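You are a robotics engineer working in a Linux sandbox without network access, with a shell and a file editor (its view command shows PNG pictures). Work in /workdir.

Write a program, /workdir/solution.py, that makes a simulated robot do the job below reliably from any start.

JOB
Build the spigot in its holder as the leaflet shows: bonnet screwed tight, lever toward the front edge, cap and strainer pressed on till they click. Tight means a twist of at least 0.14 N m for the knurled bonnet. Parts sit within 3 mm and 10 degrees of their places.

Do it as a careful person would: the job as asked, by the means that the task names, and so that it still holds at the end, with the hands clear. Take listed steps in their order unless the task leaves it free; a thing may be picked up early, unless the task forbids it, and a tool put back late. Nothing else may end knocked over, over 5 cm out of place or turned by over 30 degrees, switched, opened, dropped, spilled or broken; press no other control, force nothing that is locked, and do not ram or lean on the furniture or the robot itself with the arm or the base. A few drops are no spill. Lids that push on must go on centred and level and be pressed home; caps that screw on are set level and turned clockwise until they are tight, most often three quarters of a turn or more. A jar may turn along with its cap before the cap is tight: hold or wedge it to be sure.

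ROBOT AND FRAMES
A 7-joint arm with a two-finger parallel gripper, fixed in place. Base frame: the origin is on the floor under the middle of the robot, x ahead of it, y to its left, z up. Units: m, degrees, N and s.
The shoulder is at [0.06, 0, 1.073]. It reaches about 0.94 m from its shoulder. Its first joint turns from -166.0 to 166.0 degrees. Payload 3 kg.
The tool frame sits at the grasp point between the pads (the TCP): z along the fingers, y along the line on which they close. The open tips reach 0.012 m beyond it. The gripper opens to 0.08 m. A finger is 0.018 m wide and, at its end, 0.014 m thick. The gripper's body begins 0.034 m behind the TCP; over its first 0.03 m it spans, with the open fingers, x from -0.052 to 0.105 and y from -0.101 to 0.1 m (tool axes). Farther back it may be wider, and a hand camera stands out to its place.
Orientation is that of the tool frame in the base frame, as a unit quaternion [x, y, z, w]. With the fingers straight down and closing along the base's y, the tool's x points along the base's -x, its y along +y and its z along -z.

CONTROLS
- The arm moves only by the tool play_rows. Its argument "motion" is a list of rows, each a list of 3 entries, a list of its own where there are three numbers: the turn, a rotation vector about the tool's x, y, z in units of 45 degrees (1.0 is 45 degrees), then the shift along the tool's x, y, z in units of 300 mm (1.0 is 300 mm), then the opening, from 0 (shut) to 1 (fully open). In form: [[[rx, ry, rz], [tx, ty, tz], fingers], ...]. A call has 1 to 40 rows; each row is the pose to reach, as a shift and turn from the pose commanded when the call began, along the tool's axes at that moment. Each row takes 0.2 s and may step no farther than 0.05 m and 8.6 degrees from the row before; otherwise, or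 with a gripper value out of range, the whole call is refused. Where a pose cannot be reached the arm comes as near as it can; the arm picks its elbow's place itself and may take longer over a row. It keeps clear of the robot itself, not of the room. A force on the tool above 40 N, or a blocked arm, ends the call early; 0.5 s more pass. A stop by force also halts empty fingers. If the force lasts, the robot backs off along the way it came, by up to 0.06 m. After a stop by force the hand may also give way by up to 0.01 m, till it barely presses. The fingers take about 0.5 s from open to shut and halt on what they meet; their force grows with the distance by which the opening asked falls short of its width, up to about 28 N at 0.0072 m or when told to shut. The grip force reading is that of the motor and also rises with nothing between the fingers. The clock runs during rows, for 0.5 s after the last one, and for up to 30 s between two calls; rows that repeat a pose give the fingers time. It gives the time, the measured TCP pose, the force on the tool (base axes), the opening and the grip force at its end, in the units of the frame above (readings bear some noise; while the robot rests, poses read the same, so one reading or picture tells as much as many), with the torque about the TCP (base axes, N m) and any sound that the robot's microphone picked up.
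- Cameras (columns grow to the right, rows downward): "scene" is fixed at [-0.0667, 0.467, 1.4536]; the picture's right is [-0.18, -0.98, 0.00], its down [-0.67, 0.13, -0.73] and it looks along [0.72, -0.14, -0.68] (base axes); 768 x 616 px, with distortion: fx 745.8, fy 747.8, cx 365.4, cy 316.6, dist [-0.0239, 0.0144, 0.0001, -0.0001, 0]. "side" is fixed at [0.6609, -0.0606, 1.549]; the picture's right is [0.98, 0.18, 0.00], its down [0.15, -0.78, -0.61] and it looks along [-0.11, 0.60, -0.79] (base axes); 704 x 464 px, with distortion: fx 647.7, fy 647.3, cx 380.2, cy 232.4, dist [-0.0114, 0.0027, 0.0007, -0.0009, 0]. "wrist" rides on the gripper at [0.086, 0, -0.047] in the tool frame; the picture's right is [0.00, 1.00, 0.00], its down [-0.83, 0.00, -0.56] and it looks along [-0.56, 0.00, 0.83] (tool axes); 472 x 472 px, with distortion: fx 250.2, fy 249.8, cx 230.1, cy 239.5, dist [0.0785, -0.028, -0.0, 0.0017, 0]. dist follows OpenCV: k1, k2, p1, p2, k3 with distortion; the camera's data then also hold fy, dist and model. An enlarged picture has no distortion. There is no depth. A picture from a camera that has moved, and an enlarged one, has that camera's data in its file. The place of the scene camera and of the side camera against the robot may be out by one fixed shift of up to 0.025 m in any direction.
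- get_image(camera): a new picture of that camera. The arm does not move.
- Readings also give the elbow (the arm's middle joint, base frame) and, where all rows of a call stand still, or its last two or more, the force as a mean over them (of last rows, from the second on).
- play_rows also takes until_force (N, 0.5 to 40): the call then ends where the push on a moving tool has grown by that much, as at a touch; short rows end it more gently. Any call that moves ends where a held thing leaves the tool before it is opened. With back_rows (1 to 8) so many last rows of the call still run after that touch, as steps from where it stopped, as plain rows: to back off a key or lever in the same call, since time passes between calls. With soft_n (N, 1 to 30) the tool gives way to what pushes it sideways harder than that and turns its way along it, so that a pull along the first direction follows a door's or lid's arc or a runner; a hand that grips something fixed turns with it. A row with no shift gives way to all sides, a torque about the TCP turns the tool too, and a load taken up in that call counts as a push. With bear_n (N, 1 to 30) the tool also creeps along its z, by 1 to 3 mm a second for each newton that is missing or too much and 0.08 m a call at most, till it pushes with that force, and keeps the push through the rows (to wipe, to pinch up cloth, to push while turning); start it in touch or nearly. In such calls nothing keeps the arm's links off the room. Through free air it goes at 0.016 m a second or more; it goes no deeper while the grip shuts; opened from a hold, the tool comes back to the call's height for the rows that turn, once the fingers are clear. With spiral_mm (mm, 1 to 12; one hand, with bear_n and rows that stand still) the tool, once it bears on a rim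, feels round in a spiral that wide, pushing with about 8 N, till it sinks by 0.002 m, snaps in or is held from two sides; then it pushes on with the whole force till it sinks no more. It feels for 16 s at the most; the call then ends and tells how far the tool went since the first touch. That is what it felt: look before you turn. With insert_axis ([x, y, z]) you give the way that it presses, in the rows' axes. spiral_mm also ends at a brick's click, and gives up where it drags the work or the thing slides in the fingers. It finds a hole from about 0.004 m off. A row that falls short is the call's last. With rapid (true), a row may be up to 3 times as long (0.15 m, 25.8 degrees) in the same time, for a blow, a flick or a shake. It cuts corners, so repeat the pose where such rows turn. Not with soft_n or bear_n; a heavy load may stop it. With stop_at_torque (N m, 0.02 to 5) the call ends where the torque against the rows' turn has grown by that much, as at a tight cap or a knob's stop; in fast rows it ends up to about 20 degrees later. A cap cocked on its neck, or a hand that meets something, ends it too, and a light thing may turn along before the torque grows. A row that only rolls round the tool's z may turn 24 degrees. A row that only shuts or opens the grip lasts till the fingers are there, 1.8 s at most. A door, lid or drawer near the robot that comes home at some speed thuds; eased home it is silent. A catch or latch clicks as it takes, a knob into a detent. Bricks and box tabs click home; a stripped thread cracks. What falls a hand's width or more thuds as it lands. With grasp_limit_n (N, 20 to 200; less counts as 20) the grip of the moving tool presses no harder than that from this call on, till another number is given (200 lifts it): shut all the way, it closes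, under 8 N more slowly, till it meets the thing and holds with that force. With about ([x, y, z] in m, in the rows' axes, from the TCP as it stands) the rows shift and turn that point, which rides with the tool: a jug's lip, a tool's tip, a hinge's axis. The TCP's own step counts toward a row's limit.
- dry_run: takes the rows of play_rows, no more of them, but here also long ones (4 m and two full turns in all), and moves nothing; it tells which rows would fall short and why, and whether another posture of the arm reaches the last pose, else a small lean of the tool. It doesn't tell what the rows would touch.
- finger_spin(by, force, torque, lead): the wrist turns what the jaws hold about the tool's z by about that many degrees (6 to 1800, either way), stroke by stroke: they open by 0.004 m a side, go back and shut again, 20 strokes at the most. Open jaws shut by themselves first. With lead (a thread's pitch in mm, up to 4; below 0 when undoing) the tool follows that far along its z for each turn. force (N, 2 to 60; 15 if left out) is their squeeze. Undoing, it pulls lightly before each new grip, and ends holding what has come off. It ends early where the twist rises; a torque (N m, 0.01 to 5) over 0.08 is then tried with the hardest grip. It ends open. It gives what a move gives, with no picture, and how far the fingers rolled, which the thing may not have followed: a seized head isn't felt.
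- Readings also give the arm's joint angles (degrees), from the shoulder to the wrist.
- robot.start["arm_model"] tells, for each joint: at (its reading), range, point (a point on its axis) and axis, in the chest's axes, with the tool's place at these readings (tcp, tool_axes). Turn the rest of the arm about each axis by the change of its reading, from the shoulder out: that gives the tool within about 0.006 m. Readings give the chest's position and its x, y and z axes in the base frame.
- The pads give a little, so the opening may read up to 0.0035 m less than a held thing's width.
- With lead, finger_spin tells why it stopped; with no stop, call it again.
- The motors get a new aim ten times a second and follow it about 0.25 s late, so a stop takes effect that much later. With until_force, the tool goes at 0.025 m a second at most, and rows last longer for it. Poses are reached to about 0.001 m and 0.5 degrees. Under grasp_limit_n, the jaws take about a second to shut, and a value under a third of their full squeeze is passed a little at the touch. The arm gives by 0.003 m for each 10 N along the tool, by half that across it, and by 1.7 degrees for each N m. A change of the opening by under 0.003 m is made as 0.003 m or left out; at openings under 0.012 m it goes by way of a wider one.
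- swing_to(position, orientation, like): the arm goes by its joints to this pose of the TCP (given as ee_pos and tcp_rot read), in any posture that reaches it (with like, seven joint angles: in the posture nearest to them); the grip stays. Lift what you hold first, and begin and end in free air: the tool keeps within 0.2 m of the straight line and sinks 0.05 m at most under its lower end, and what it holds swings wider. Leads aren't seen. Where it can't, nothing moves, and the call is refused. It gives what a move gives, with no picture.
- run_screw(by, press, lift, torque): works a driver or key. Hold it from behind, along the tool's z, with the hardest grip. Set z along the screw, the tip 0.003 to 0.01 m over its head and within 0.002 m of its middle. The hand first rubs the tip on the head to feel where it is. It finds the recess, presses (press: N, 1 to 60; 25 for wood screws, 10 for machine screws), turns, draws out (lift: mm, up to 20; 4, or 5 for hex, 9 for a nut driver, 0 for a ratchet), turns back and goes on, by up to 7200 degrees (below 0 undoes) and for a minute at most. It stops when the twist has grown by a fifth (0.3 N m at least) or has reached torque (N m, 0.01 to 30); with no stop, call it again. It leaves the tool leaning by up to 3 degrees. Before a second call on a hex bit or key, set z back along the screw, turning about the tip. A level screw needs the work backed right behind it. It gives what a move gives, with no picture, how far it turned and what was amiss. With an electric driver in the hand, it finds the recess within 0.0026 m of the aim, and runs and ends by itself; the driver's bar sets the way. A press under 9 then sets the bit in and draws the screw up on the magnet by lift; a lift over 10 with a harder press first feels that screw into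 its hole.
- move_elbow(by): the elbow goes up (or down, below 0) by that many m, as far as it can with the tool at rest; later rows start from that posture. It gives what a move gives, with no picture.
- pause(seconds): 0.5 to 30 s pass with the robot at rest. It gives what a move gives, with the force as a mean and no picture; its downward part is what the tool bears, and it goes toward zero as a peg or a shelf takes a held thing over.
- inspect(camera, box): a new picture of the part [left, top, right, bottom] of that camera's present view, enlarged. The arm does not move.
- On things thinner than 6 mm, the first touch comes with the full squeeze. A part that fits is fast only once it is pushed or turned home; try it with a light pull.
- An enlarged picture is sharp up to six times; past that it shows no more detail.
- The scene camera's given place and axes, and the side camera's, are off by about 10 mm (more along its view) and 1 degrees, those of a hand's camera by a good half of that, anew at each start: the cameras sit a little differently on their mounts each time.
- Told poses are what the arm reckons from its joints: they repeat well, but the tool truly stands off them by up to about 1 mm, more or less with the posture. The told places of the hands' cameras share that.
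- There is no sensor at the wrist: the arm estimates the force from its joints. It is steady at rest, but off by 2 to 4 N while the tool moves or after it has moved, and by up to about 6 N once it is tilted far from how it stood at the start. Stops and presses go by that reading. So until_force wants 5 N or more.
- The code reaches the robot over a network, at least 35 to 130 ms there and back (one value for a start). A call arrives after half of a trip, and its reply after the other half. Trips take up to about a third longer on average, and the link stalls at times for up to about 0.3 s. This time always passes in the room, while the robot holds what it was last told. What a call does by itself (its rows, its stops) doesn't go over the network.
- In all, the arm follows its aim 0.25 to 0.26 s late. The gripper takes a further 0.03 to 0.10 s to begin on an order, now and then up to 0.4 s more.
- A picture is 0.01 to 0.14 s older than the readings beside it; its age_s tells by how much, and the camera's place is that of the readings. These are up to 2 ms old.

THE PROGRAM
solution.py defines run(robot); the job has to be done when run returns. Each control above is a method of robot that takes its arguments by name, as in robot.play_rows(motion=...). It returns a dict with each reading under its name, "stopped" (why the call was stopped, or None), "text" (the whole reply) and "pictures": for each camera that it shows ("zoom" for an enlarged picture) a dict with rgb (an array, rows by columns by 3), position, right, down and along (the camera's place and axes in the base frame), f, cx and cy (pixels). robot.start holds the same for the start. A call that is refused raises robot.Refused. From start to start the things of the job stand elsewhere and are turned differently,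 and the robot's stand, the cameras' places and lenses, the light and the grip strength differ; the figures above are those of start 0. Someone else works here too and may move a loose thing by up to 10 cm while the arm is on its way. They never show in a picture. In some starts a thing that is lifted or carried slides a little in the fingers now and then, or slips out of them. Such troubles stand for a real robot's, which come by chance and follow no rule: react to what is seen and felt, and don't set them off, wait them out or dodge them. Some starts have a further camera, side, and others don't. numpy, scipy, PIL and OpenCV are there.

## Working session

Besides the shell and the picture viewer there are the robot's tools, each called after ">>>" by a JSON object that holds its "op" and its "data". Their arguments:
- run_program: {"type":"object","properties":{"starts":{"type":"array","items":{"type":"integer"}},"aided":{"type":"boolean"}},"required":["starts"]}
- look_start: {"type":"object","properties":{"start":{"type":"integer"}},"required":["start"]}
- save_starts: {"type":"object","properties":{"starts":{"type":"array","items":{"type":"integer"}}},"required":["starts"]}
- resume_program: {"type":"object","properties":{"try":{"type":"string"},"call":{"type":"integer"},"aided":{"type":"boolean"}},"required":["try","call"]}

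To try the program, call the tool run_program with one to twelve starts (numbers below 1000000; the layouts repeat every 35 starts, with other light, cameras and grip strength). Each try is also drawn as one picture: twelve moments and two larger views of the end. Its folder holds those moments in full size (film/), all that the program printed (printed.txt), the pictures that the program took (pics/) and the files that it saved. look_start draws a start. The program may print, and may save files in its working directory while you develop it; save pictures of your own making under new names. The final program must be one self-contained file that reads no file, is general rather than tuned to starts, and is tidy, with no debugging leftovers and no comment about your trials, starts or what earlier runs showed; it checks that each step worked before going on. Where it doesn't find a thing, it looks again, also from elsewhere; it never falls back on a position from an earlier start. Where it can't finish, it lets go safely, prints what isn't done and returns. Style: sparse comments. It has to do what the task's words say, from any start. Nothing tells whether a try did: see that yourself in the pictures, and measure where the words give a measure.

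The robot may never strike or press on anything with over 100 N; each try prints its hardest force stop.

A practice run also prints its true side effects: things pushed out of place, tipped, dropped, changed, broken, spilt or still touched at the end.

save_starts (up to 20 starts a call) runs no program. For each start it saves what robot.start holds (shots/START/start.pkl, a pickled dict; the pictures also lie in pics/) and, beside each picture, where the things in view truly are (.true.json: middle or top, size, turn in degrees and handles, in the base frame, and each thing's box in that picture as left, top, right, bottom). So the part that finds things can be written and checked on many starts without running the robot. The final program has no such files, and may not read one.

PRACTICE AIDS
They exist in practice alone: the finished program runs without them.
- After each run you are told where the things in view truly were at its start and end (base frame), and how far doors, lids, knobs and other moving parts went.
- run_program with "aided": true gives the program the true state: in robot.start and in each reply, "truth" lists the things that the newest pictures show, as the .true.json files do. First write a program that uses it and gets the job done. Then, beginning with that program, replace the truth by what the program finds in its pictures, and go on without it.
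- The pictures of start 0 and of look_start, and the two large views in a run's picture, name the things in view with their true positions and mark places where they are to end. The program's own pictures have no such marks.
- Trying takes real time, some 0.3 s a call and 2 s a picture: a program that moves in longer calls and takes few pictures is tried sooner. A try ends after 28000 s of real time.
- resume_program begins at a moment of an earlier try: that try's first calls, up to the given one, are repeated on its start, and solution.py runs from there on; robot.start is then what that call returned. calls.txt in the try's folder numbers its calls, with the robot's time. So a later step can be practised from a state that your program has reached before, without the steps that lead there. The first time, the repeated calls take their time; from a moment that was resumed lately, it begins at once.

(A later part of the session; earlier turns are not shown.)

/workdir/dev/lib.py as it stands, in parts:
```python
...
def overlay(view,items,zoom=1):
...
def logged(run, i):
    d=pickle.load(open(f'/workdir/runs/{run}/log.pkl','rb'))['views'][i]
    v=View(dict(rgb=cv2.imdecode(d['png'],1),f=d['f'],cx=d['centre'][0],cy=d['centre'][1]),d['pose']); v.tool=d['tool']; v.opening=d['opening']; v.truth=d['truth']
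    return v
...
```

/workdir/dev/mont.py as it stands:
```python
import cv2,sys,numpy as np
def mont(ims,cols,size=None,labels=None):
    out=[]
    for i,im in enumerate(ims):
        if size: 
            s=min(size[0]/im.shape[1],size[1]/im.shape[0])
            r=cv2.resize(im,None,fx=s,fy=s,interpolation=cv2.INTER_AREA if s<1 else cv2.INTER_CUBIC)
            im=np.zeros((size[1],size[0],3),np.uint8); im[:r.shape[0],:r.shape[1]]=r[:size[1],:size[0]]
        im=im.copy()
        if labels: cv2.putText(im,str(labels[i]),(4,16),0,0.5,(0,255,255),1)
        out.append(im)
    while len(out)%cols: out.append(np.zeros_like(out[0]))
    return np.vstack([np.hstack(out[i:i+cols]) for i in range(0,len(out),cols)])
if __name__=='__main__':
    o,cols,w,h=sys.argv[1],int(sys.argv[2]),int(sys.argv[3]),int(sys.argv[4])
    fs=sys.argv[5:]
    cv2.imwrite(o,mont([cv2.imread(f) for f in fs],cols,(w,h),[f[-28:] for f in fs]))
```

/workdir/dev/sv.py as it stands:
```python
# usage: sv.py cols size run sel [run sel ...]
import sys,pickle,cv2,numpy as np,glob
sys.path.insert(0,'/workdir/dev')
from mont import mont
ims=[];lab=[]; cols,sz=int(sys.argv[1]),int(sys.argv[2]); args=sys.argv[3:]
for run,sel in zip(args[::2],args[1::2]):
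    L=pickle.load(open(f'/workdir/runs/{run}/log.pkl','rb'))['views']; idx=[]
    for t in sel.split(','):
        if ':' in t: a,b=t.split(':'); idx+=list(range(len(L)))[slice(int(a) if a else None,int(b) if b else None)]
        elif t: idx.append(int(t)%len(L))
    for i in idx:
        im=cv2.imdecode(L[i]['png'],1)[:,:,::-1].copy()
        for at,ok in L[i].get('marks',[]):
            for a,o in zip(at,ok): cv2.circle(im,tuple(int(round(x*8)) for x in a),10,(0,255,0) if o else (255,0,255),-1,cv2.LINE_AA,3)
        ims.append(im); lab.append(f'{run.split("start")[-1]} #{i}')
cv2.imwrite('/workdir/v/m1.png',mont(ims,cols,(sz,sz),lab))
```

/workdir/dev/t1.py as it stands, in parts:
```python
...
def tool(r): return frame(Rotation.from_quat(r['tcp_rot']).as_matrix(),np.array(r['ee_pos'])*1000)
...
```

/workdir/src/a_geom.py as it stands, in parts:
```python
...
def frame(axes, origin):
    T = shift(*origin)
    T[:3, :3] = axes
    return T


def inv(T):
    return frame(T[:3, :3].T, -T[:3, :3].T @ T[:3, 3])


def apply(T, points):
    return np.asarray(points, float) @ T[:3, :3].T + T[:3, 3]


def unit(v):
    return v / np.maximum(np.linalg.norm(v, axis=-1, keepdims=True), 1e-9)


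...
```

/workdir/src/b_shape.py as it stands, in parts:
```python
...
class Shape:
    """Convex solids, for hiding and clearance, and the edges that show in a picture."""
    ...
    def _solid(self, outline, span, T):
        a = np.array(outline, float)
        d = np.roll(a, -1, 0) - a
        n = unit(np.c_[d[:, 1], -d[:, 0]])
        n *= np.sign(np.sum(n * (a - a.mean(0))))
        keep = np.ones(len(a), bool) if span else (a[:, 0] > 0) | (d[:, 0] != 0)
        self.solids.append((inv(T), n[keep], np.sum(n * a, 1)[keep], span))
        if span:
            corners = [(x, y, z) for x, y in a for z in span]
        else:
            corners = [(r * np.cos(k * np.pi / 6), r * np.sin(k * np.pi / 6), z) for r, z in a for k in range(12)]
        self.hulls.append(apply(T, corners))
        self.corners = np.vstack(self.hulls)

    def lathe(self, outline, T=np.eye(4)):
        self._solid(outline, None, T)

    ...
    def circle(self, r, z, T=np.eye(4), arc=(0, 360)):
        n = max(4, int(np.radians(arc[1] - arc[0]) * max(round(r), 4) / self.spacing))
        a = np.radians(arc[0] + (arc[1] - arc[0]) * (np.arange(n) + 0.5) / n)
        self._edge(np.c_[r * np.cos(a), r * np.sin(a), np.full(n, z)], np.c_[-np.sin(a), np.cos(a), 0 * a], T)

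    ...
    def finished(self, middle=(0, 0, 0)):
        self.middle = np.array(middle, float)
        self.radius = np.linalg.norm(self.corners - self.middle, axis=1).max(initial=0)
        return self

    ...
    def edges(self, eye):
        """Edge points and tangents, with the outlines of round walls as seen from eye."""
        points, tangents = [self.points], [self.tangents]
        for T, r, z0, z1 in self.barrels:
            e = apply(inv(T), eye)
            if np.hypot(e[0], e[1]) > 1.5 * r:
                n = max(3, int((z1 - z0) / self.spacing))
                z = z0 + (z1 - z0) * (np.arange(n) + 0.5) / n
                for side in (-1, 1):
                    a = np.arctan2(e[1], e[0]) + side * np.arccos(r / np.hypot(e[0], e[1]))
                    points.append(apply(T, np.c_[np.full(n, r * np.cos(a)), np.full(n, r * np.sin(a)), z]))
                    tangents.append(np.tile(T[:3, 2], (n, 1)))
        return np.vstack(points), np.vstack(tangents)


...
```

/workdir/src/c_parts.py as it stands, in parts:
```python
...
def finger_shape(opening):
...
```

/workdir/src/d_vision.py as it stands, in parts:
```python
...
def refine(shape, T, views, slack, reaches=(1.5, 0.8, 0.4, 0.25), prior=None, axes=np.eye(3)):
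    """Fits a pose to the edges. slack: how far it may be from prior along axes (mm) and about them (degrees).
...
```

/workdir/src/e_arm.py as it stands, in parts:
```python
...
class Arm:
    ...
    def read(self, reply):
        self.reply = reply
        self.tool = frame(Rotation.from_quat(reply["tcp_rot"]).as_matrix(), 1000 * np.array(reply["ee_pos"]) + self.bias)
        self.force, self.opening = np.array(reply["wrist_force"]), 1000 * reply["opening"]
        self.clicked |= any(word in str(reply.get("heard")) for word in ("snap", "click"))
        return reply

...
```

```bash
cd /workdir; sed -n '/DONE body/,$p' runs/033_start0/notes.txt | cut -c1-200
```

```text
c50 DONE body
c50 liner plan lean 0 roll 28 G [-0.0 0.0 28.0 | z 0.000 -0.000 -1.000 yaw 135.0]
c52 liner lies [666.3 425.4 739.8 | z -0.001 -0.001 1.000 yaw 46.5] 0.78 change [0.12 -1.16 0.74 | -0.1 -0.1 -6.1] #29
c52 liner plan lean 0 roll 19 G [-0.0 0.0 28.0 | z 0.000 -0.000 -1.000 yaw 150.0]
c55 liner lies [666.1 425.7 739.9 | z 0.003 -0.001 1.000 yaw 46.8] 0.81 change [0.07 0.25 0.08 | 0.2 0.1 0.2] #30
c59 in hand [0.4 -0.3 28.1 | z -0.005 0.003 -1.000 yaw 149.9] 0.74 change [-0.1, -0.5, -0.1] [0.1, 0.1, 0.1] open 25.20 28.00 #31
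c59 liner deliver lean 1 roll -64 drop 17.5
c61 in hand [0.4 -0.4 28.1 | z -0.005 0.004 -1.000 yaw 150.2] 0.74 change [0.0, -0.0, -0.0] [0.1, -0.0, 0.3] open 25.20 28.00 #32
c62    again holder [-0.14 0.25 0.10 | 0.0 0.0 0.0] 0.87 #33
c63    again body [-0.20 0.06 -0.00 | 0.0 0.0 -0.0] 0.76 #34
c65 in hand [0.4 -0.4 28.1 | z -0.005 0.004 -1.000 yaw 150.2] 0.72 change [0.0, 0.0, 0.0] [-0.0, 0.0, 0.0] open 25.20 27.80 #35
c68    stopped: stopped in row 9: the force on the tool changed by as much as was asked; the commanded pose now lies on the row's line, as far along as the tool got [0.7, -2.6, 1.6]
c69 in hand [0.6 -0.3 28.0 | z -0.009 0.001 -1.000 yaw 150.1] 0.70 change [0.2, 0.1, -0.1] [-0.2, 0.2, -0.1] open 25.20 28.70 #36
c69 liner inserted [-0.29 -0.95 25.08 | -0.3 0.1 0.2] [0.7, -2.6, 1.6] False
c72    again holder [0.06 -0.26 -0.06 | 0.0 0.0 0.0] 0.78 #37
c73    again body [0.08 0.39 0.00 | -0.0 -0.0 0.1] 0.76 #38
c74 liner on base [-0.3 0.8 24.9 | z 0.008 -0.010 1.000 yaw -179.6] 0.78 #39
c74 liner press lean 0 roll -33
c76    again holder [0.12 -0.13 -0.00 | 0.0 0.0 0.0] 0.80 #40
c77    again body [-0.04 -0.01 0.00 | -0.0 -0.0 0.0] 0.67 #41
c79    push -28.5 lag -0.5 [0.3, 0.4, 0.6] [0.6, 0.3, 25.5] False
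c80    push -25.5 lag 1.7 [-0.6, -0.5, 3.7] [0.7, 0.3, 25.2] False
c81    push -25.2 lag 4.0 [0.8, 0.8, 6.5] [0.5, 0.3, 25.0] False
c82    push -25.0 lag 5.8 [1.1, -0.5, 10.1] [1.5, -0.1, 24.3] False
c83    push -24.3 lag 6.8 [3.0, 0.4, 10.3] [2.5, -0.3, 22.8] False
c84    push -22.8 lag 8.3 [3.2, -0.3, 12.4] [3.1, -0.8, 21.8] False
c85    push -21.8 lag 8.5 [4.4, -1.3, 14.1] [3.6, -1.2, 19.5] False
c86    push -19.5 lag 8.9 [2.6, -1.6, 14.3] [2.6, -1.3, 17.4] False
c87    push -17.4 lag 11.0 [1.5, -2.4, 17.8] [2.7, -1.2, 17.0] False
c88    push -17.0 lag 12.7 [-0.1, -3.2, 21.6] [2.8, -0.9, 16.2] False
c89    push -16.2 lag 14.7 [-0.2, -2.4, 24.3] [2.6, -0.7, 15.7] False
c90    push -15.7 lag 16.2 [-0.8, -2.7, 26.8] [2.4, -0.6, 14.7] False
c91    push -14.7 lag 18.1 [-0.9, -1.8, 29.8] [2.3, -0.1, 14.1] False
c94    again holder [0.02 0.08 0.02 | 0.0 0.0 0.0] 0.79 #42
c95    again body [-1.39 -0.41 -0.00 | 0.0 -0.0 0.2] 0.45 #43
c96 liner on base [0.1 -0.2 6.1 | z -0.014 0.008 1.000 yaw -179.6] 0.19 #44
c96 AGAIN the liner has come off
c100 spot [-45.0 -215.0 -0.1 | z -0.001 -0.000 1.000 yaw 44.6] None 0.45 #46
c101 spot [35.0 -210.0 -0.1 | z -0.001 -0.000 1.000 yaw 44.6] None 0.45 #47
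c102 spot [-260.0 -10.0 -0.3 | z -0.001 -0.000 1.000 yaw 44.6] None 0.45 #48
c103 spot [-205.0 -115.0 -0.2 | z -0.001 -0.000 1.000 yaw 44.6] None 0.45 #49
c104 spot [-10.0 -225.0 -0.1 | z -0.001 -0.000 1.000 yaw 44.6] None 0.45 #50
c105 spot [-105.0 -220.0 -0.2 | z -0.001 -0.000 1.000 yaw 44.6] None 0.45 #51
c106 spot [-75.0 -220.0 -0.1 | z -0.001 -0.000 1.000 yaw 44.6] None 0.45 #52
c107 spot [-20.0 -130.0 -0.1 | z -0.001 -0.000 1.000 yaw 44.6] None 0.45 #53
c108 spot [65.0 -210.0 -0.0 | z -0.001 -0.000 1.000 yaw 44.6] None 0.45 #54
c111 spot [70.0 -10.0 -0.0 | z -0.001 -0.000 1.000 yaw 44.6] None 0.45 #56
c112 spot [-90.0 -120.0 -0.1 | z -0.001 -0.000 1.000 yaw 44.6] None 0.45 #57
c113 spot [35.0 -215.0 -0.1 | z -0.001 -0.000 1.000 yaw 44.6] None 0.45 #58
c114 spot [65.0 -215.0 -0.0 | z -0.001 -0.000 1.000 yaw 44.6] None 0.45 #59
c115 spot [95.0 -210.0 -0.0 | z -0.001 -0.000 1.000 yaw 44.6] None 0.45 #60
c116 spot [-105.0 -5.0 -0.2 | z -0.001 -0.000 1.000 yaw 44.6] None 0.45 #61
c117 spot [45.0 -25.0 -0.1 | z -0.001 -0.000 1.000 yaw 44.6] None 0.45 #62
c118 spot [-5.0 -80.0 -0.1 | z -0.001 -0.000 1.000 yaw 44.6] None 0.45 #63
c119 spot [10.0 -230.0 -0.1 | z -0.001 -0.000 1.000 yaw 44.6] None 0.45 #64
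c120 spot [-60.0 -110.0 -0.1 | z -0.001 -0.000 1.000 yaw 44.6] None 0.45 #65
c123 spot [-270.0 -10.0 -0.3 | z -0.001 -0.000 1.000 yaw 44.6] None 0.45 #67
c124 spot [-65.0 -5.0 -0.1 | z -0.001 -0.000 1.000 yaw 44.6] None 0.45 #68
c125 spot [-270.0 -100.0 -0.3 | z -0.001 -0.000 1.000 yaw 44.6] None 0.45 #69
c126 spot [-360.0 -165.0 -0.3 | z -0.001 -0.000 1.000 yaw 44.6] None 0.45 #70
c127 spot [-165.0 -210.0 -0.2 | z -0.001 -0.000 1.000 yaw 44.6] None 0.45 #71
c128 spot [-275.0 25.0 -0.3 | z -0.001 -0.000 1.000 yaw 44.6] None 0.45 #72
c129 spot [80.0 -210.0 -0.0 | z -0.001 -0.000 1.000 yaw 44.6] None 0.45 #73
c130 spot [-270.0 80.0 -0.3 | z -0.001 -0.000 1.000 yaw 44.6] None 0.45 #74
c131 spot [-75.0 -210.0 -0.1 | z -0.001 -0.000 1.000 yaw 44.6] None 0.45 #75
c132 spot [-195.0 -225.0 -0.2 | z -0.001 -0.000 1.000 yaw 44.6] None 0.45 #76
c133 spot [-105.0 -215.0 -0.2 | z -0.001 -0.000 1.000 yaw 44.6] None 0.45 #77
c136 spot [-270.0 -105.0 -0.3 | z -0.001 -0.000 1.000 yaw 44.6] None 0.45 #79
c137 spot [70.0 -10.0 -0.0 | z -0.001 -0.000 1.000 yaw 44.6] None 0.45 #80
c138 spot [-265.0 -75.0 -0.3 | z -0.001 -0.000 1.000 yaw 44.6] None 0.45 #81
c139 spot [-245.0 -140.0 -0.3 | z -0.001 -0.000 1.000 yaw 44.6] None 0.45 #82
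c140 spot [-140.0 -120.0 -0.2 | z -0.001 -0.000 1.000 yaw 44.6] None 0.45 #83
c141 spot [-25.0 -135.0 -0.1 | z -0.001 -0.000 1.000 yaw 44.6] None 0.45 #84
c142 spot [-140.0 -90.0 -0.2 | z -0.001 -0.000 1.000 yaw 44.6] None 0.45 #85
c143 spot [-180.0 -145.0 -0.2 | z -0.001 -0.000 1.000 yaw 44.6] None 0.45 #86
c144 spot [-220.0 -125.0 -0.2 | z -0.001 -0.000 1.000 yaw 44.6] None 0.45 #87
c145 spot [-180.0 -110.0 -0.2 | z -0.001 -0.000 1.000 yaw 44.6] None 0.45 #88
c146 spot [-285.0 -160.0 -0.3 | z -0.001 -0.000 1.000 yaw 44.6] None 0.45 #89
c147 spot [45.0 -25.0 -0.1 | z -0.001 -0.000 1.000 yaw 44.6] liner 0.56 #90
c147 AGAIN the liner can't be reached
c147 AGAIN the liner can't be reached
c147 AGAIN the liner can't be reached
c147 AGAIN the liner can't be reached
c147 AGAIN the liner can't be reached
c147 AGAIN the liner can't be reached
c147 FAILED Traceback (most recent call last):
  File "solution.py", line 1653, in run
    job.build()
    ~~~~~~~~~^^
  File "solution.py", line 1585, in build
    self.fit(name)
    ~~~~~~~~^^^^^^
  File "solution.py", line 1578, in fit
    raise Unfinished(f"the {name} could not be fitted")
<run_path>.Unfinished: the liner could not be fitted
```

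```bash
cd /workdir; sed -n '/DONE body/,$p' runs/033_start1/notes.txt | grep -v "spot\|again holder" | cut -c1-170 | sed 's/stopped: stopped in row \([0-9]*\): the force.*/STOP row \1/' | head -210
```

```text
c60 DONE body
c60 liner plan lean 0 roll -78 G [-0.0 -0.0 28.0 | z 0.000 0.000 -1.000 yaw -105.0]
c62 liner lies [290.2 453.2 740.0 | z -0.003 -0.002 1.000 yaw 66.6] 0.85 change [0.73 -2.43 0.92 | 0.0 -0.1 -0.1] #35
c62 liner plan lean 0 roll -64 G [-0.0 -0.0 28.0 | z 0.000 0.000 -1.000 yaw -120.0]
c65 liner lies [290.2 453.0 740.5 | z -0.002 0.000 1.000 yaw 66.7] 0.79 change [-0.18 0.02 0.44 | -0.0 0.1 0.1] #36
c69 in hand [0.4 0.1 27.6 | z -0.007 0.001 -1.000 yaw -119.6] 0.73 change [0.1, 0.2, -0.3] [0.1, 0.3, 0.3] open 25.20 45.30 #37
c69 liner deliver lean 1 roll -4 drop 17.5
c71 in hand [0.4 0.2 27.6 | z -0.007 0.000 -1.000 yaw -119.9] 0.73 change [0.0, 0.1, 0.0] [-0.0, -0.0, -0.3] open 25.20 45.60 #38
c73    again body [0.04 0.00 -0.01 | -0.0 0.0 -0.0] 0.66 #40
c75 in hand [0.5 0.2 27.6 | z -0.009 -0.001 -1.000 yaw -120.0] 0.75 change [0.1, 0.0, -0.0] [-0.1, 0.1, -0.1] open 25.20 44.90 #41
c77    STOP row 9
c78 in hand [0.5 0.2 27.6 | z -0.009 -0.001 -1.000 yaw -120.1] 0.71 change [-0.0, -0.0, 0.0] [0.0, -0.0, -0.0] open 25.20 45.40 #42
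c78 liner inserted [0.77 0.15 24.12 | 0.1 -0.0 0.1] [-0.1, -0.4, 4.0] False
c82    again body [-0.07 -0.30 -0.00 | 0.0 0.0 0.0] 0.60 #44
c83 liner on base [0.44 0.18 24.12 | -0.6 0.4 -0.0] 0.70 #45
c83 liner press lean 0 roll -33
c86    again body [0.13 0.03 0.00 | 0.0 0.0 -0.0] 0.67 #47
c88    push -26.9 lag 0.5 [-1.0, -0.7, 0.9] [0.0, 0.0, 24.9] False
c89    push -24.9 lag 2.5 [-0.6, -1.8, 4.1] [-0.1, 0.1, 24.4] False
c90    push -24.4 lag 4.8 [-0.3, -0.8, 7.6] [0.1, 0.3, 24.2] False
c91    push -24.2 lag 7.0 [-1.5, -2.4, 12.4] [0.3, 0.4, 23.9] False
c92    push -23.9 lag 8.0 [-0.1, -1.5, 12.8] [-0.1, 0.1, 22.4] False
c93    push -22.4 lag 9.4 [-1.8, -1.2, 15.3] [-0.3, 0.1, 21.3] False
c94    push -21.3 lag 9.4 [-3.1, -2.4, 13.8] [-0.4, 0.1, 18.8] False
c95    push -18.8 lag 9.1 [-2.6, -2.2, 15.3] [-0.5, -0.1, 16.0] False
c96    push -16.0 lag 9.1 [-1.1, -1.3, 14.6] [-0.4, -0.1, 13.5] False
c97    push -13.5 lag 9.0 [-2.3, -1.2, 14.5] [-0.7, 0.0, 10.9] False
c98    push -10.9 lag 8.9 [-2.0, -2.1, 15.2] [-0.5, 0.2, 8.3] False
c99    push -8.3 lag 9.0 [-3.9, -3.2, 13.8] [-0.6, 0.2, 5.9] False
c100    push -5.9 lag 9.4 [-2.8, -1.6, 15.3] [-0.5, 0.4, 3.8] False
c101    push -3.8 lag 9.2 [-3.1, -0.2, 14.9] [-0.5, 0.1, 1.1] False
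c102    push -1.1 lag 10.1 [-3.7, -1.4, 17.3] [-0.7, 0.4, -0.5] False
c103    push 0.5 lag 12.5 [-4.4, -2.5, 20.9] [-0.6, 0.4, -0.6] False
c104    push 0.6 lag 14.9 [-3.2, -2.0, 25.7] [-0.6, 0.4, -0.7] False
c105    push 0.7 lag 17.3 [-3.9, -3.1, 29.4] [-0.5, 0.5, -0.8] False
c109    again body [0.16 -0.23 -0.00 | 0.0 -0.0 -0.0] 0.68 #49
c110 liner on base [0.43 -0.14 -0.63 | -0.8 -0.8 -0.0] 0.67 #50
c110 DONE liner
c110 core plan lean 0 roll -29 G [-0.0 -0.0 46.2 | z 0.000 0.000 -1.000 yaw -135.0]
c112 core lies [289.8 676.0 739.8 | z 0.001 0.004 1.000 yaw 57.1] 0.56 change [0.70 0.08 1.01 | -0.2 0.1 1.6] #51
c112 core plan lean 0 roll -31 G [-0.0 -0.0 46.2 | z 0.000 0.000 -1.000 yaw -135.0]
c115 core lies [290.0 675.8 740.5 | z 0.000 0.003 1.000 yaw 57.4] 0.64 change [-0.06 -0.28 0.71 | -0.0 -0.1 0.3] #52
c119 in hand [0.7 0.4 46.4 | z -0.005 -0.006 -1.000 yaw -135.9] 0.66 change [0.3, 0.7, -0.4] [-0.5, 0.3, -0.5] open 9.90 45.10 #53
c119 core deliver lean 1 roll 12 drop 0.0
c121 in hand [0.8 0.2 46.3 | z -0.001 -0.001 -1.000 yaw -135.5] 0.60 change [0.1, -0.2, -0.1] [0.3, -0.2, 0.3] open 9.90 45.10 #54
c123    again body [-0.12 0.08 -0.01 | -0.0 -0.0 -0.0] 0.68 #56
c125 in hand [0.7 0.2 46.3 | z -0.004 -0.002 -1.000 yaw -135.3] 0.62 change [-0.0, 0.0, 0.1] [-0.0, 0.1, 0.2] open 9.90 44.80 #57
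c128 in hand [0.7 0.1 46.4 | z -0.007 0.001 -1.000 yaw -135.8] 0.51 change [-0.0, -0.2, 0.1] [0.2, 0.2, -0.4] open 9.90 44.40 #58
c128 core inserted [-0.35 0.12 0.05 | -0.3 0.1 0.5] [-0.6, 0.8, 0.9] False
c133    again body [-0.11 0.32 0.00 | -0.0 0.0 -0.2] 0.64 #60
c134 core on base [-0.07 -0.10 0.55 | 0.8 0.6 -0.1] 0.61 #61
c134 DONE core
c134 seal plan lean 19 roll -28 G [-0.0 -1.1 9.4 | z 0.000 0.342 -0.940 yaw -90.0]
c136 seal lies [566.4 665.4 755.1 | z 0.001 0.007 1.000 yaw -12.0] 0.56 change [0.98 1.01 0.79 | 0.2 0.3 -0.4] #62
c136 seal plan lean 20 roll -27 G [-0.0 -1.1 9.4 | z 0.000 0.342 -0.940 yaw -90.0]
c139 seal lies [566.3 664.3 755.9 | z 0.001 0.005 1.000 yaw -12.0] 0.43 change [0.10 -1.12 0.76 | 0.1 0.0 -0.0] #63
c143 in hand [3.2 0.2 8.8 | z -0.340 -0.010 -0.940 yaw -89.6] 0.74 change [0.5, 0.2, -0.9] [-0.5, 0.0, 0.4] open 24.40 44.90 #64
c143 seal deliver lean 20 roll -43 drop 6.5
c145 in hand [3.5 0.2 8.7 | z -0.342 -0.009 -0.940 yaw -89.6] 0.69 change [0.3, 0.0, -0.1] [0.0, 0.1, -0.0] open 24.40 45.60 #65
c147    again body [-0.11 -0.17 0.00 | -0.0 0.0 -0.1] 0.65 #67
c148    again core [0.00 -0.09 -0.02 | 0.2 0.0 -0.6] 0.66 #68
c150 in hand [3.6 0.2 8.6 | z -0.342 -0.012 -0.940 yaw -89.5] 0.70 change [0.1, 0.0, -0.1] [-0.1, 0.0, 0.1] open 24.40 44.90 #69
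c152    STOP row 13
c153 in hand [3.5 0.2 8.7 | z -0.342 -0.012 -0.940 yaw -89.6] 0.65 change [-0.1, -0.0, 0.1] [0.0, -0.0, -0.0] open 24.40 44.80 #70
c153 seal inserted [1.12 -0.07 14.42 | -0.1 0.1 0.0] [0.0, -1.4, 0.7] False
c157    again body [-0.06 0.10 0.00 | -0.0 0.0 -0.1] 0.55 #72
c158    again core [0.16 0.15 0.00 | -0.0 0.2 0.5] 0.58 #73
c159 seal on base [0.49 0.77 13.36 | 0.7 -0.5 4.6] 0.71 #74
c159 seal press lean 0 roll -33
c162    again body [-0.02 -0.14 -0.00 | 0.0 -0.0 0.2] 0.60 #76
c163    again core [-0.07 0.31 0.00 | 0.0 0.0 -0.4] 0.59 #77
c165    push -17.1 lag 0.4 [0.1, 0.2, 0.8] [0.1, -0.6, 15.0] False
c166    push -15.0 lag 1.6 [0.0, 0.1, 2.5] [0.1, -0.4, 13.7] False
c167    push -13.7 lag 3.8 [0.8, -2.1, 6.8] [0.1, -0.0, 13.4] False
c168    push -13.4 lag 5.3 [0.3, -1.5, 9.7] [-0.1, -0.1, 12.4] False
c169    push -12.4 lag 7.3 [-0.1, -0.4, 12.9] [0.2, -0.1, 11.9] False
c170    push -11.9 lag 9.3 [-0.4, -0.1, 15.8] [0.1, -0.0, 11.4] False
c171    push -11.4 lag 9.9 [-1.5, -0.9, 17.3] [-0.4, 0.4, 9.5] False
c172    push -9.5 lag 9.8 [0.1, 1.6, 15.3] [-0.3, -0.0, 6.9] False
c173    push -6.9 lag 9.9 [0.3, -0.7, 15.3] [-0.4, 0.1, 4.5] False
c174    push -4.5 lag 9.7 [-0.9, 1.7, 13.9] [-0.5, 0.1, 1.8] False
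c175    push -1.8 lag 10.7 [0.8, -0.3, 14.3] [-0.4, 0.3, 0.3] False
c176    push -0.3 lag 13.1 [-0.8, -1.0, 20.7] [-0.3, 0.3, 0.2] False
c177    push -0.2 lag 15.5 [-1.8, -2.4, 24.5] [-0.3, 0.4, 0.1] False
c181    again body [-0.29 -0.43 -0.00 | 0.0 -0.0 0.2] 0.66 #79
c182    again core [0.04 0.11 0.00 | 0.0 -0.1 1.1] 0.48 #80
c183 seal on base [-0.01 0.78 -0.43 | 0.3 -0.1 4.0] 0.66 #81
c183 DONE seal
c183 bonnet plan lean 1 roll 2 G [-0.0 -0.0 19.5 | z 0.000 0.000 -1.000 yaw -120.0]
c185 bonnet lies [325.93 526.01 740.75 | 0.3 0.6 -0.4] 0.66 change [1.83 -0.66 0.99 | 0.2 -0.4 -1.4] #82
c185 bonnet plan lean 1 roll 3 G [-0.0 -0.0 19.5 | z 0.000 0.000 -1.000 yaw -120.0]
c188 bonnet lies [326.21 525.97 740.51 | 0.2 0.1 -1.2] 0.84 change [0.27 -0.04 -0.24 | -0.1 -0.5 -0.8] #83
c192 in hand [0.1 0.1 19.2 | z -0.002 0.008 -1.000 yaw -119.1] 0.81 change [0.1, 0.1, -0.3] [0.2, 0.2, -0.0] open 40.90 44.50 #84
c192 bonnet deliver lean 0 roll -40 drop 6.0
c194 in hand [0.1 0.1 19.2 | z -0.002 0.008 -1.000 yaw -119.1] 0.79 change [0.1, -0.0, -0.0] [0.0, 0.0, 0.0] open 40.90 45.00 #85
c196    again body [0.02 0.03 0.00 | 0.0 -0.0 0.0] 0.65 #87
c198 in hand [0.1 0.1 19.2 | z -0.002 0.007 -1.000 yaw -119.1] 0.81 change [-0.0, 0.0, 0.0] [-0.0, -0.0, 0.0] open 40.90 44.90 #88
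c201 in hand [0.0 0.1 19.2 | z 0.000 0.007 -1.000 yaw -119.1] 0.77 change [-0.1, -0.0, -0.0] [-0.0, -0.1, -0.0] open 40.90 45.00 #89
c201 bonnet inserted [-0.21 -0.05 5.78 | 0.2 -0.2 0.1] [0.7, 1.6, 0.5] False
c205    again body [-0.27 0.12 0.00 | -0.0 0.0 -0.5] 0.74 #91
c206 bonnet on base [0.1 0.3 5.5 | z 0.003 0.003 1.000 yaw 35.6] 0.75 #92
c209    again body [0.03 -0.01 0.00 | -0.0 0.0 -0.0] 0.70 #94
c211    spin None 720.00 6 [435.6 556.3 824.4 | z 0.009 0.008 -1.000 yaw -80.9] 2408, 0.1959, 1.2611]; chest position: [-0.0001, 0.0002, 1.0729]; chest axes: [[1.0, 0.0, 
c212    spin the twist at the wrist rose to the torque asked for 375.00 5 [435.7 557.3 822.6 | z 0.007 0.011 -1.000 yaw -120.3] 9]; chest axes: [[1.0, 0.0, 0.0], [0.0, 1.
c215    again body [0.45 0.75 0.00 | 0.0 -0.0 0.9] 0.54 #96
c216 bonnet on base [0.3 0.3 -0.4 | z 0.003 0.005 1.000 yaw 35.6] 0.82 #97
c217 core after bonnet [0.75 0.51 38.26 | 0.3 -0.0 -5.5] 0.74 [np.float64(0.61), np.float64(0.63), np.float64(0.74), np.float64(0.74), np.float64(0.7), np.float64(0.64), 
c217 DONE bonnet
c217 lever plan lean 0 roll 39 G [-0.0 -23.0 13.6 | z 0.000 0.000 -1.000 yaw -90.0]
c219 lever lies [403.0 444.9 740.0 | z 0.005 0.003 1.000 yaw -74.9] 0.66 change [0.75 1.59 0.26 | 0.1 -0.0 0.3] #99
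c219 lever plan lean 0 roll 39 G [-0.0 -23.0 13.6 | z 0.000 0.000 -1.000 yaw -90.0]
c222 lever lies [403.4 445.0 740.1 | z 0.003 0.003 1.000 yaw -74.9] 0.70 change [0.05 0.39 0.17 | 0.1 -0.0 -0.0] #100
c226 in hand [-22.7 -0.1 13.2 | z 0.012 0.005 -1.000 yaw -89.7] 0.59 change [0.0, 0.1, -0.1] [0.1, -0.6, 0.2] open 11.00 44.60 #101
c226 lever deliver lean 0 roll -30 drop 0.0
c228 in hand [-22.9 -0.1 13.3 | z 0.012 0.005 -1.000 yaw -89.8] 0.57 change [-0.2, 0.0, 0.1] [0.0, 0.0, -0.1] open 11.00 45.40 #102
c230    again body [0.25 0.22 0.00 | -0.0 0.0 -0.2] 0.66 #104
c231    again core [-0.26 -0.26 -0.01 | 0.1 -0.1 0.9] 0.63 #105
c233 in hand [-23.0 -0.1 13.4 | z 0.008 0.007 -1.000 yaw -89.7] 0.51 change [-0.1, -0.1, 0.1] [0.1, 0.2, 0.1] open 11.00 44.50 #106
c236 in hand [-23.0 -0.0 13.3 | z 0.015 0.005 -1.000 yaw -89.8] 0.56 change [-0.0, 0.1, -0.2] [-0.1, -0.4, -0.1] open 11.00 45.60 #107
c236 lever inserted [-0.11 0.22 0.47 | 0.7 -0.1 0.1] [0.2, -0.6, 0.9] False
c240    again body [-0.01 -0.05 0.00 | -0.0 0.0 -0.1] 0.72 #109
c241    again core [0.10 -0.17 -0.00 | 0.0 0.1 1.1] 0.77 #110
c242 lever on base [-0.20 0.06 0.92 | 0.5 0.0 1.0] 0.49 #111
c242 DONE lever
c242 cap plan lean 0 roll -58 G [0.0 -0.0 14.0 | z -0.000 0.000 -1.000 yaw -75.0]
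c244 cap lies [505.89 474.38 740.39 | 0.2 -0.1 -0.3] 0.81 change [1.46 0.04 0.76 | 0.1 -0.3 -0.3] #112
c244 cap plan lean 0 roll -58 G [0.0 -0.0 14.0 | z -0.000 0.000 -1.000 yaw -75.0]
c247 cap lies [505.77 474.29 740.55 | 0.2 0.0 -0.2] 0.90 change [-0.12 -0.09 0.16 | 0.0 0.1 0.1] #113
c251 in hand [0.1 0.2 14.2 | z 0.001 -0.001 -1.000 yaw -75.1] 0.82 change [-0.4, -0.5, 0.1] [-0.0, 0.1, -0.0] open 15.90 45.10 #114
c251 cap deliver lean 0 roll -40 drop 1.5
c253 in hand [-0.0 0.2 14.2 | z 0.001 -0.001 -1.000 yaw -75.1] 0.75 change [-0.1, -0.0, 0.1] [-0.0, 0.0, -0.0] open 15.90 44.70 #115
c255    again body [0.06 0.05 0.00 | 0.0 -0.0 0.0] 0.67 #117
c256    again core [-0.16 -0.02 0.00 | -0.0 0.0 0.3] 0.72 #118
c258 in hand [-0.0 0.2 14.2 | z 0.000 -0.001 -1.000 yaw -75.1] 0.76 change [0.0, -0.0, 0.0] [-0.0, 0.0, -0.0] open 15.90 45.10 #119
c261 in hand [0.2 0.2 14.1 | z -0.003 0.001 -1.000 yaw -75.1] 0.77 change [0.3, -0.0, -0.1] [0.1, 0.2, -0.0] open 15.90 44.30 #120
c261 cap inserted [-0.19 -0.17 1.19 | 0.0 -0.2 -0.3] [-1.0, 2.3, 2.6] False
c265    again body [-0.17 -0.20 -0.00 | 0.0 -0.0 0.0] 0.65 #122
c266    again core [0.00 0.00 0.00 | 0.0 -0.0 -0.0] 0.00 #123
c267 cap on base [0.21 0.93 1.37 | -0.3 0.1 -5.3] 0.89 #124
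c267 cap press lean 0 roll -46
c270    again body [-0.08 -0.13 -0.00 | 0.0 -0.0 0.1] 0.62 #126
c271    again core [0.00 0.00 0.00 | -0.0 0.0 -0.0] 0.00 #127
c273    push -5.9 lag 0.4 [-0.8, 0.9, -0.8] [0.4, 0.3, 3.8] False
c274    push -3.8 lag 0.5 [-0.5, 1.4, -1.7] [-0.1, -0.3, 1.4] False
c275    push -1.4 lag 2.8 [-0.8, 0.9, 3.1] [0.2, 0.2, 1.2] False
c276    push -1.2 lag 5.1 [-0.9, 0.9, 6.5] [0.4, 0.1, 1.0] False
c277    push -1.0 lag 7.5 [-0.7, 0.6, 9.8] [0.3, 0.6, 0.9] False
c278    heard snap in play_rows
c278    push -0.9 lag 9.1 [0.0, -0.3, 14.5] [0.0, 0.4, 0.0] True
c282    again body [0.08 0.09 0.00 | 0.0 -0.0 0.1] 0.62 #129
c283    again core [0.00 0.00 0.00 | 0.0 0.0 -0.0] 0.00 #130
c284 cap on base [0.08 1.07 -0.10 | -0.4 -0.1 -5.3] 0.86 #131
c284 DONE cap
c284 gasket plan lean 10 roll -115 G [-7.7 0.0 1.4 | z 0.985 0.000 -0.174 yaw 180.0]
c286 gasket lies [554.4 610.0 761.4 | z -0.979 0.204 -0.003 yaw -11.9] 0.68 change [-0.81 0.08 -0.31 | 0.7 -0.3 0.0] #132
c286 gasket plan lean 10 roll -115 G [-7.7 0.0 1.4 | z 0.985 0.000 -0.174 yaw 180.0]
c289 gasket lies [554.8 609.8 762.5 | z -0.979 0.205 0.000 yaw 172.9] 0.71 change [-1.06 0.09 -0.47 | 0.1 -0.2 0.0] #133
c293 in hand [-1.3 0.3 9.1 | z -0.987 -0.001 -0.162 yaw 178.3] 0.46 change [-1.2, 0.0, 1.2] [0.0, 1.2, -0.2] open 29.60 4.30 #134
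c293 gasket deliver lean 14 roll 49 drop 19.0
c296 in hand [-3.1 0.1 10.3 | z -0.989 0.004 -0.147 yaw 177.9] 0.50 change [-1.8, -0.2, 1.1] [0.0, 0.9, -0.3] open 29.60 4.60 #135
c298    again body [-0.13 0.08 -0.00 | 0.0 -0.0 0.0] 0.72 #137
c300 in hand [-3.9 0.0 10.8 | z -0.990 0.012 -0.139 yaw 177.6] 0.59 change [-0.8, -0.1, 0.5] [0.0, 0.5, -0.4] open 29.60 4.90 #138
c302    STOP row 6
c302 AGAIN the gasket is not in the fingers
c306 rest [555.40 609.45 739.66 | 0.0 0.0 -11.7] 0.80
c307 gasket on rest [-2.2 -1.7 21.0 | z 1.000 -0.008 0.026 yaw -0.2] 0.39
c315 gasket plan lean 20 roll -93 G [-3.1 0.0 1.1 | z 0.940 0.000 -0.342 yaw 180.0]
c317 gasket lies [363.2 326.9 756.3 | z -0.868 0.497 0.007 yaw 151.2] 0.07 change [0.04 2.14 -5.10 | -0.1 -0.2 0.0] #150
c317 AGAIN the gasket is not where it was
c320 rest [557.26 609.59 739.64 | 0.0 0.0 -11.8] 0.81
c321 gasket on rest [0.7 -4.1 21.0 | z 1.000 0.008 -0.002 yaw -179.2] 0.13
c322 AGAIN the gasket can't be reached
c322 AGAIN the gasket can't be reached
c322 AGAIN the gasket can't be reached
c322 AGAIN the gasket can't be reached
c322 AGAIN the gasket can't be reached
c322 FAILED Traceback (most recent call last):
  File "solution.py", line 1653, in run
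    job.build()
    ~~~~~~~~~^^
  File "solution.py", line 1585, in build
    self.fit(name)
    ~~~~~~~~^^^^^^
  File "solution.py", line 1578, in fit
    raise Unfinished(f"the {name} could not be fitted")
<run_path>.Unfinished: the gasket could not be fitted
```

```bash
cd /workdir; python3 dev/sv.py 4 400 033_start1 132:139 033_start0 39,41,43,44,45
```

```text
(no output)
```

View /workdir/v/m1.png

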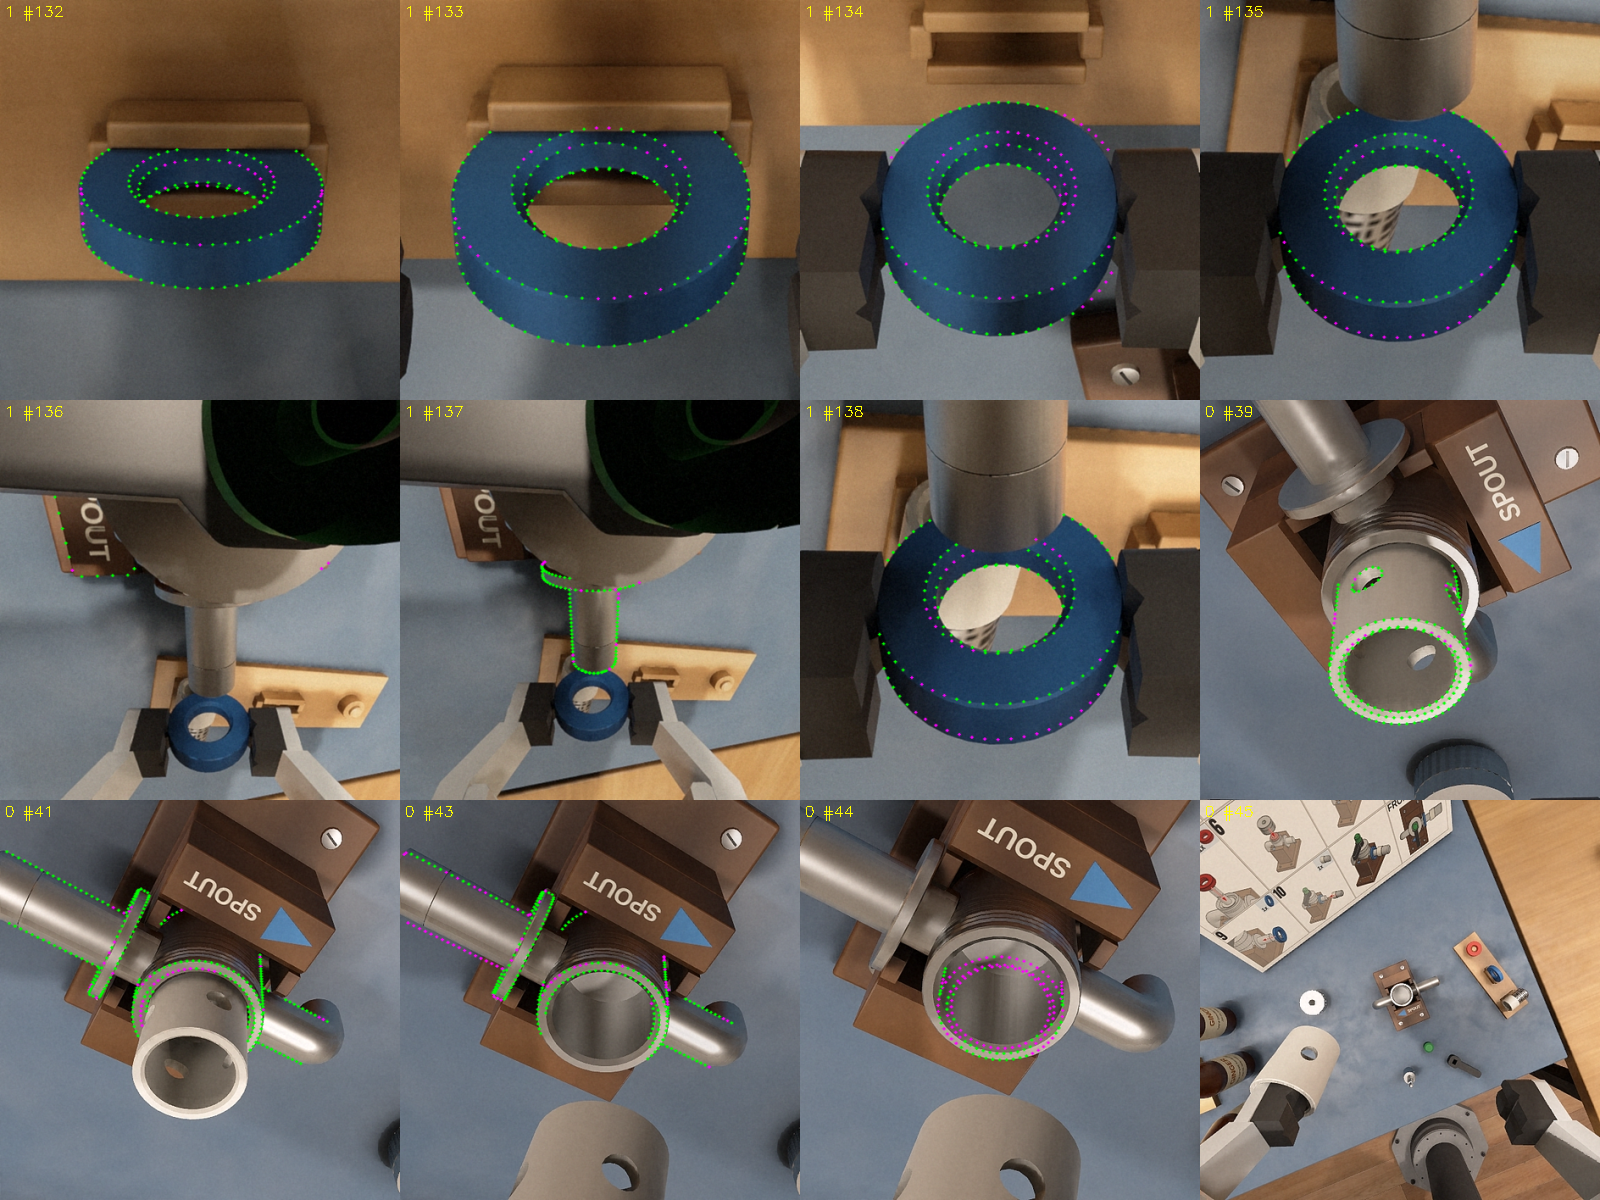

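```bash
cd /workdir; python3 - <<'E'
p='src/b_shape.py'; s=open(p).read()
s=s.replace("self.solids.append((inv(T), n[keep]","self.solids.append((np.linalg.inv(T), n[keep]")
s=s.replace("e = apply(inv(T), eye)\n","e = apply(np.linalg.inv(T), eye)\n")
open(p,'w').write(s)
E
cat > dev/t18.py <<'E'
exec(open('dev/lib.py').read())
def oval(sx,sy,ix,iy,half=3.05):
    s=Shape(); inner,outer,lead=8.4,15.88,1.22
    T=np.diag([sx,sy,1,1.]); I=np.diag([ix,iy,1,1.])
    s.lathe([(inner*min(ix/sx,iy/sy), lead - half), (inner + lead-.8, -half), (outer, -half), (outer, half), (inner + lead-.8, half), (inner*min(ix/sx,iy/sy), half - lead)],T)
    s.barrels.append((T, outer, -half, half))
    for k in (-1, 1):
        s.circle(outer,k*half,T)
        for r, z in (inner + lead, half), (inner, half - lead): s.circle(r, k * z,I)
    return s.finished((0,0,0))
run=sys.argv[1]; L=pickle.load(open(f'runs/{run}/log.pkl','rb'))['views']
idx=list(map(int,sys.argv[2:])); held=L[idx[0]]['held'][1]
z=held[:3,2]; y=unit(Y-z*(z@Y)); held=frame(np.transpose([np.cross(y,z),y,z]),held[:3,3]*(1,0,1)); print(held.round(2))
from scipy.optimize import minimize
ims=[]
for i in idx:
    v=logged(run,i); v.screens=[(finger_shape(v.opening),v.tool,0.3)]
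    res=[]
    for sy in np.arange(.88,1.0,.015):
      for sx in np.arange(.99,1.12,.02):
        sh=oval(sx,sy,sx,sy); T,sc=refine(sh,v.tool@held,[v],(2,.5,2,1,3,1),axes=v.tool[:3,:3]); res.append((sc,sx,sy,T))
    res.sort(key=lambda r:-r[0])
    for sc,sx,sy,T in res[:4]: print(i,v.opening,'%.2f sx %.3f sy %.3f'%(sc,sx,sy),(inv(v.tool)@T)[:3,3].round(2),(inv(v.tool)@T)[:3,2].round(3))
    sc,sx,sy,T=res[0]; ims.append(overlay(v,[(oval(sx,sy,sx,sy),T)]))
cv2.imwrite('v/m1.png',mont(ims,3,(500,500),[str(i) for i in idx]))
E
python3 dev/t18.py 033_start1 134 135 138
```

```text
[[-0.18 -0.   -0.98 -0.15]
 [ 0.    1.   -0.    0.  ]
 [ 0.98 -0.   -0.18  7.89]
 [ 0.    0.    0.    1.  ]]
134 29.6 0.75 sx 1.050 sy 0.970 [-2.27  0.02  9.82] [-0.98  -0.    -0.201]
134 29.6 0.75 sx 1.030 sy 0.955 [-1.16  0.04  9.07] [-0.981 -0.    -0.195]
134 29.6 0.74 sx 1.050 sy 0.955 [-1.44  0.04  9.29] [-0.978 -0.001 -0.211]
134 29.6 0.73 sx 1.010 sy 0.940 [-0.01  0.06  8.3 ] [-0.982 -0.    -0.19 ]
135 29.6 0.76 sx 1.030 sy 0.955 [-1.23  0.13  9.12] [-0.981 -0.    -0.193]
135 29.6 0.75 sx 1.010 sy 0.940 [-0.01  0.15  8.3 ] [-0.982 -0.001 -0.189]
135 29.6 0.74 sx 0.990 sy 0.925 [1.12 0.17 7.55] [-0.983 -0.    -0.183]
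135 29.6 0.71 sx 0.990 sy 0.940 [0.4  0.16 7.99] [-0.985  0.    -0.173]
138 29.6 0.66 sx 1.030 sy 0.955 [-1.16  0.13  9.07] [-0.981  0.    -0.195]
138 29.6 0.65 sx 1.010 sy 0.940 [0.03 0.15 8.27] [-0.982 -0.    -0.19 ]
138 29.6 0.64 sx 0.990 sy 0.925 [1.17 0.18 7.51] [-0.983 -0.    -0.184]
138 29.6 0.63 sx 0.990 sy 0.940 [0.45 0.16 7.93] [-0.984  0.    -0.178]
```

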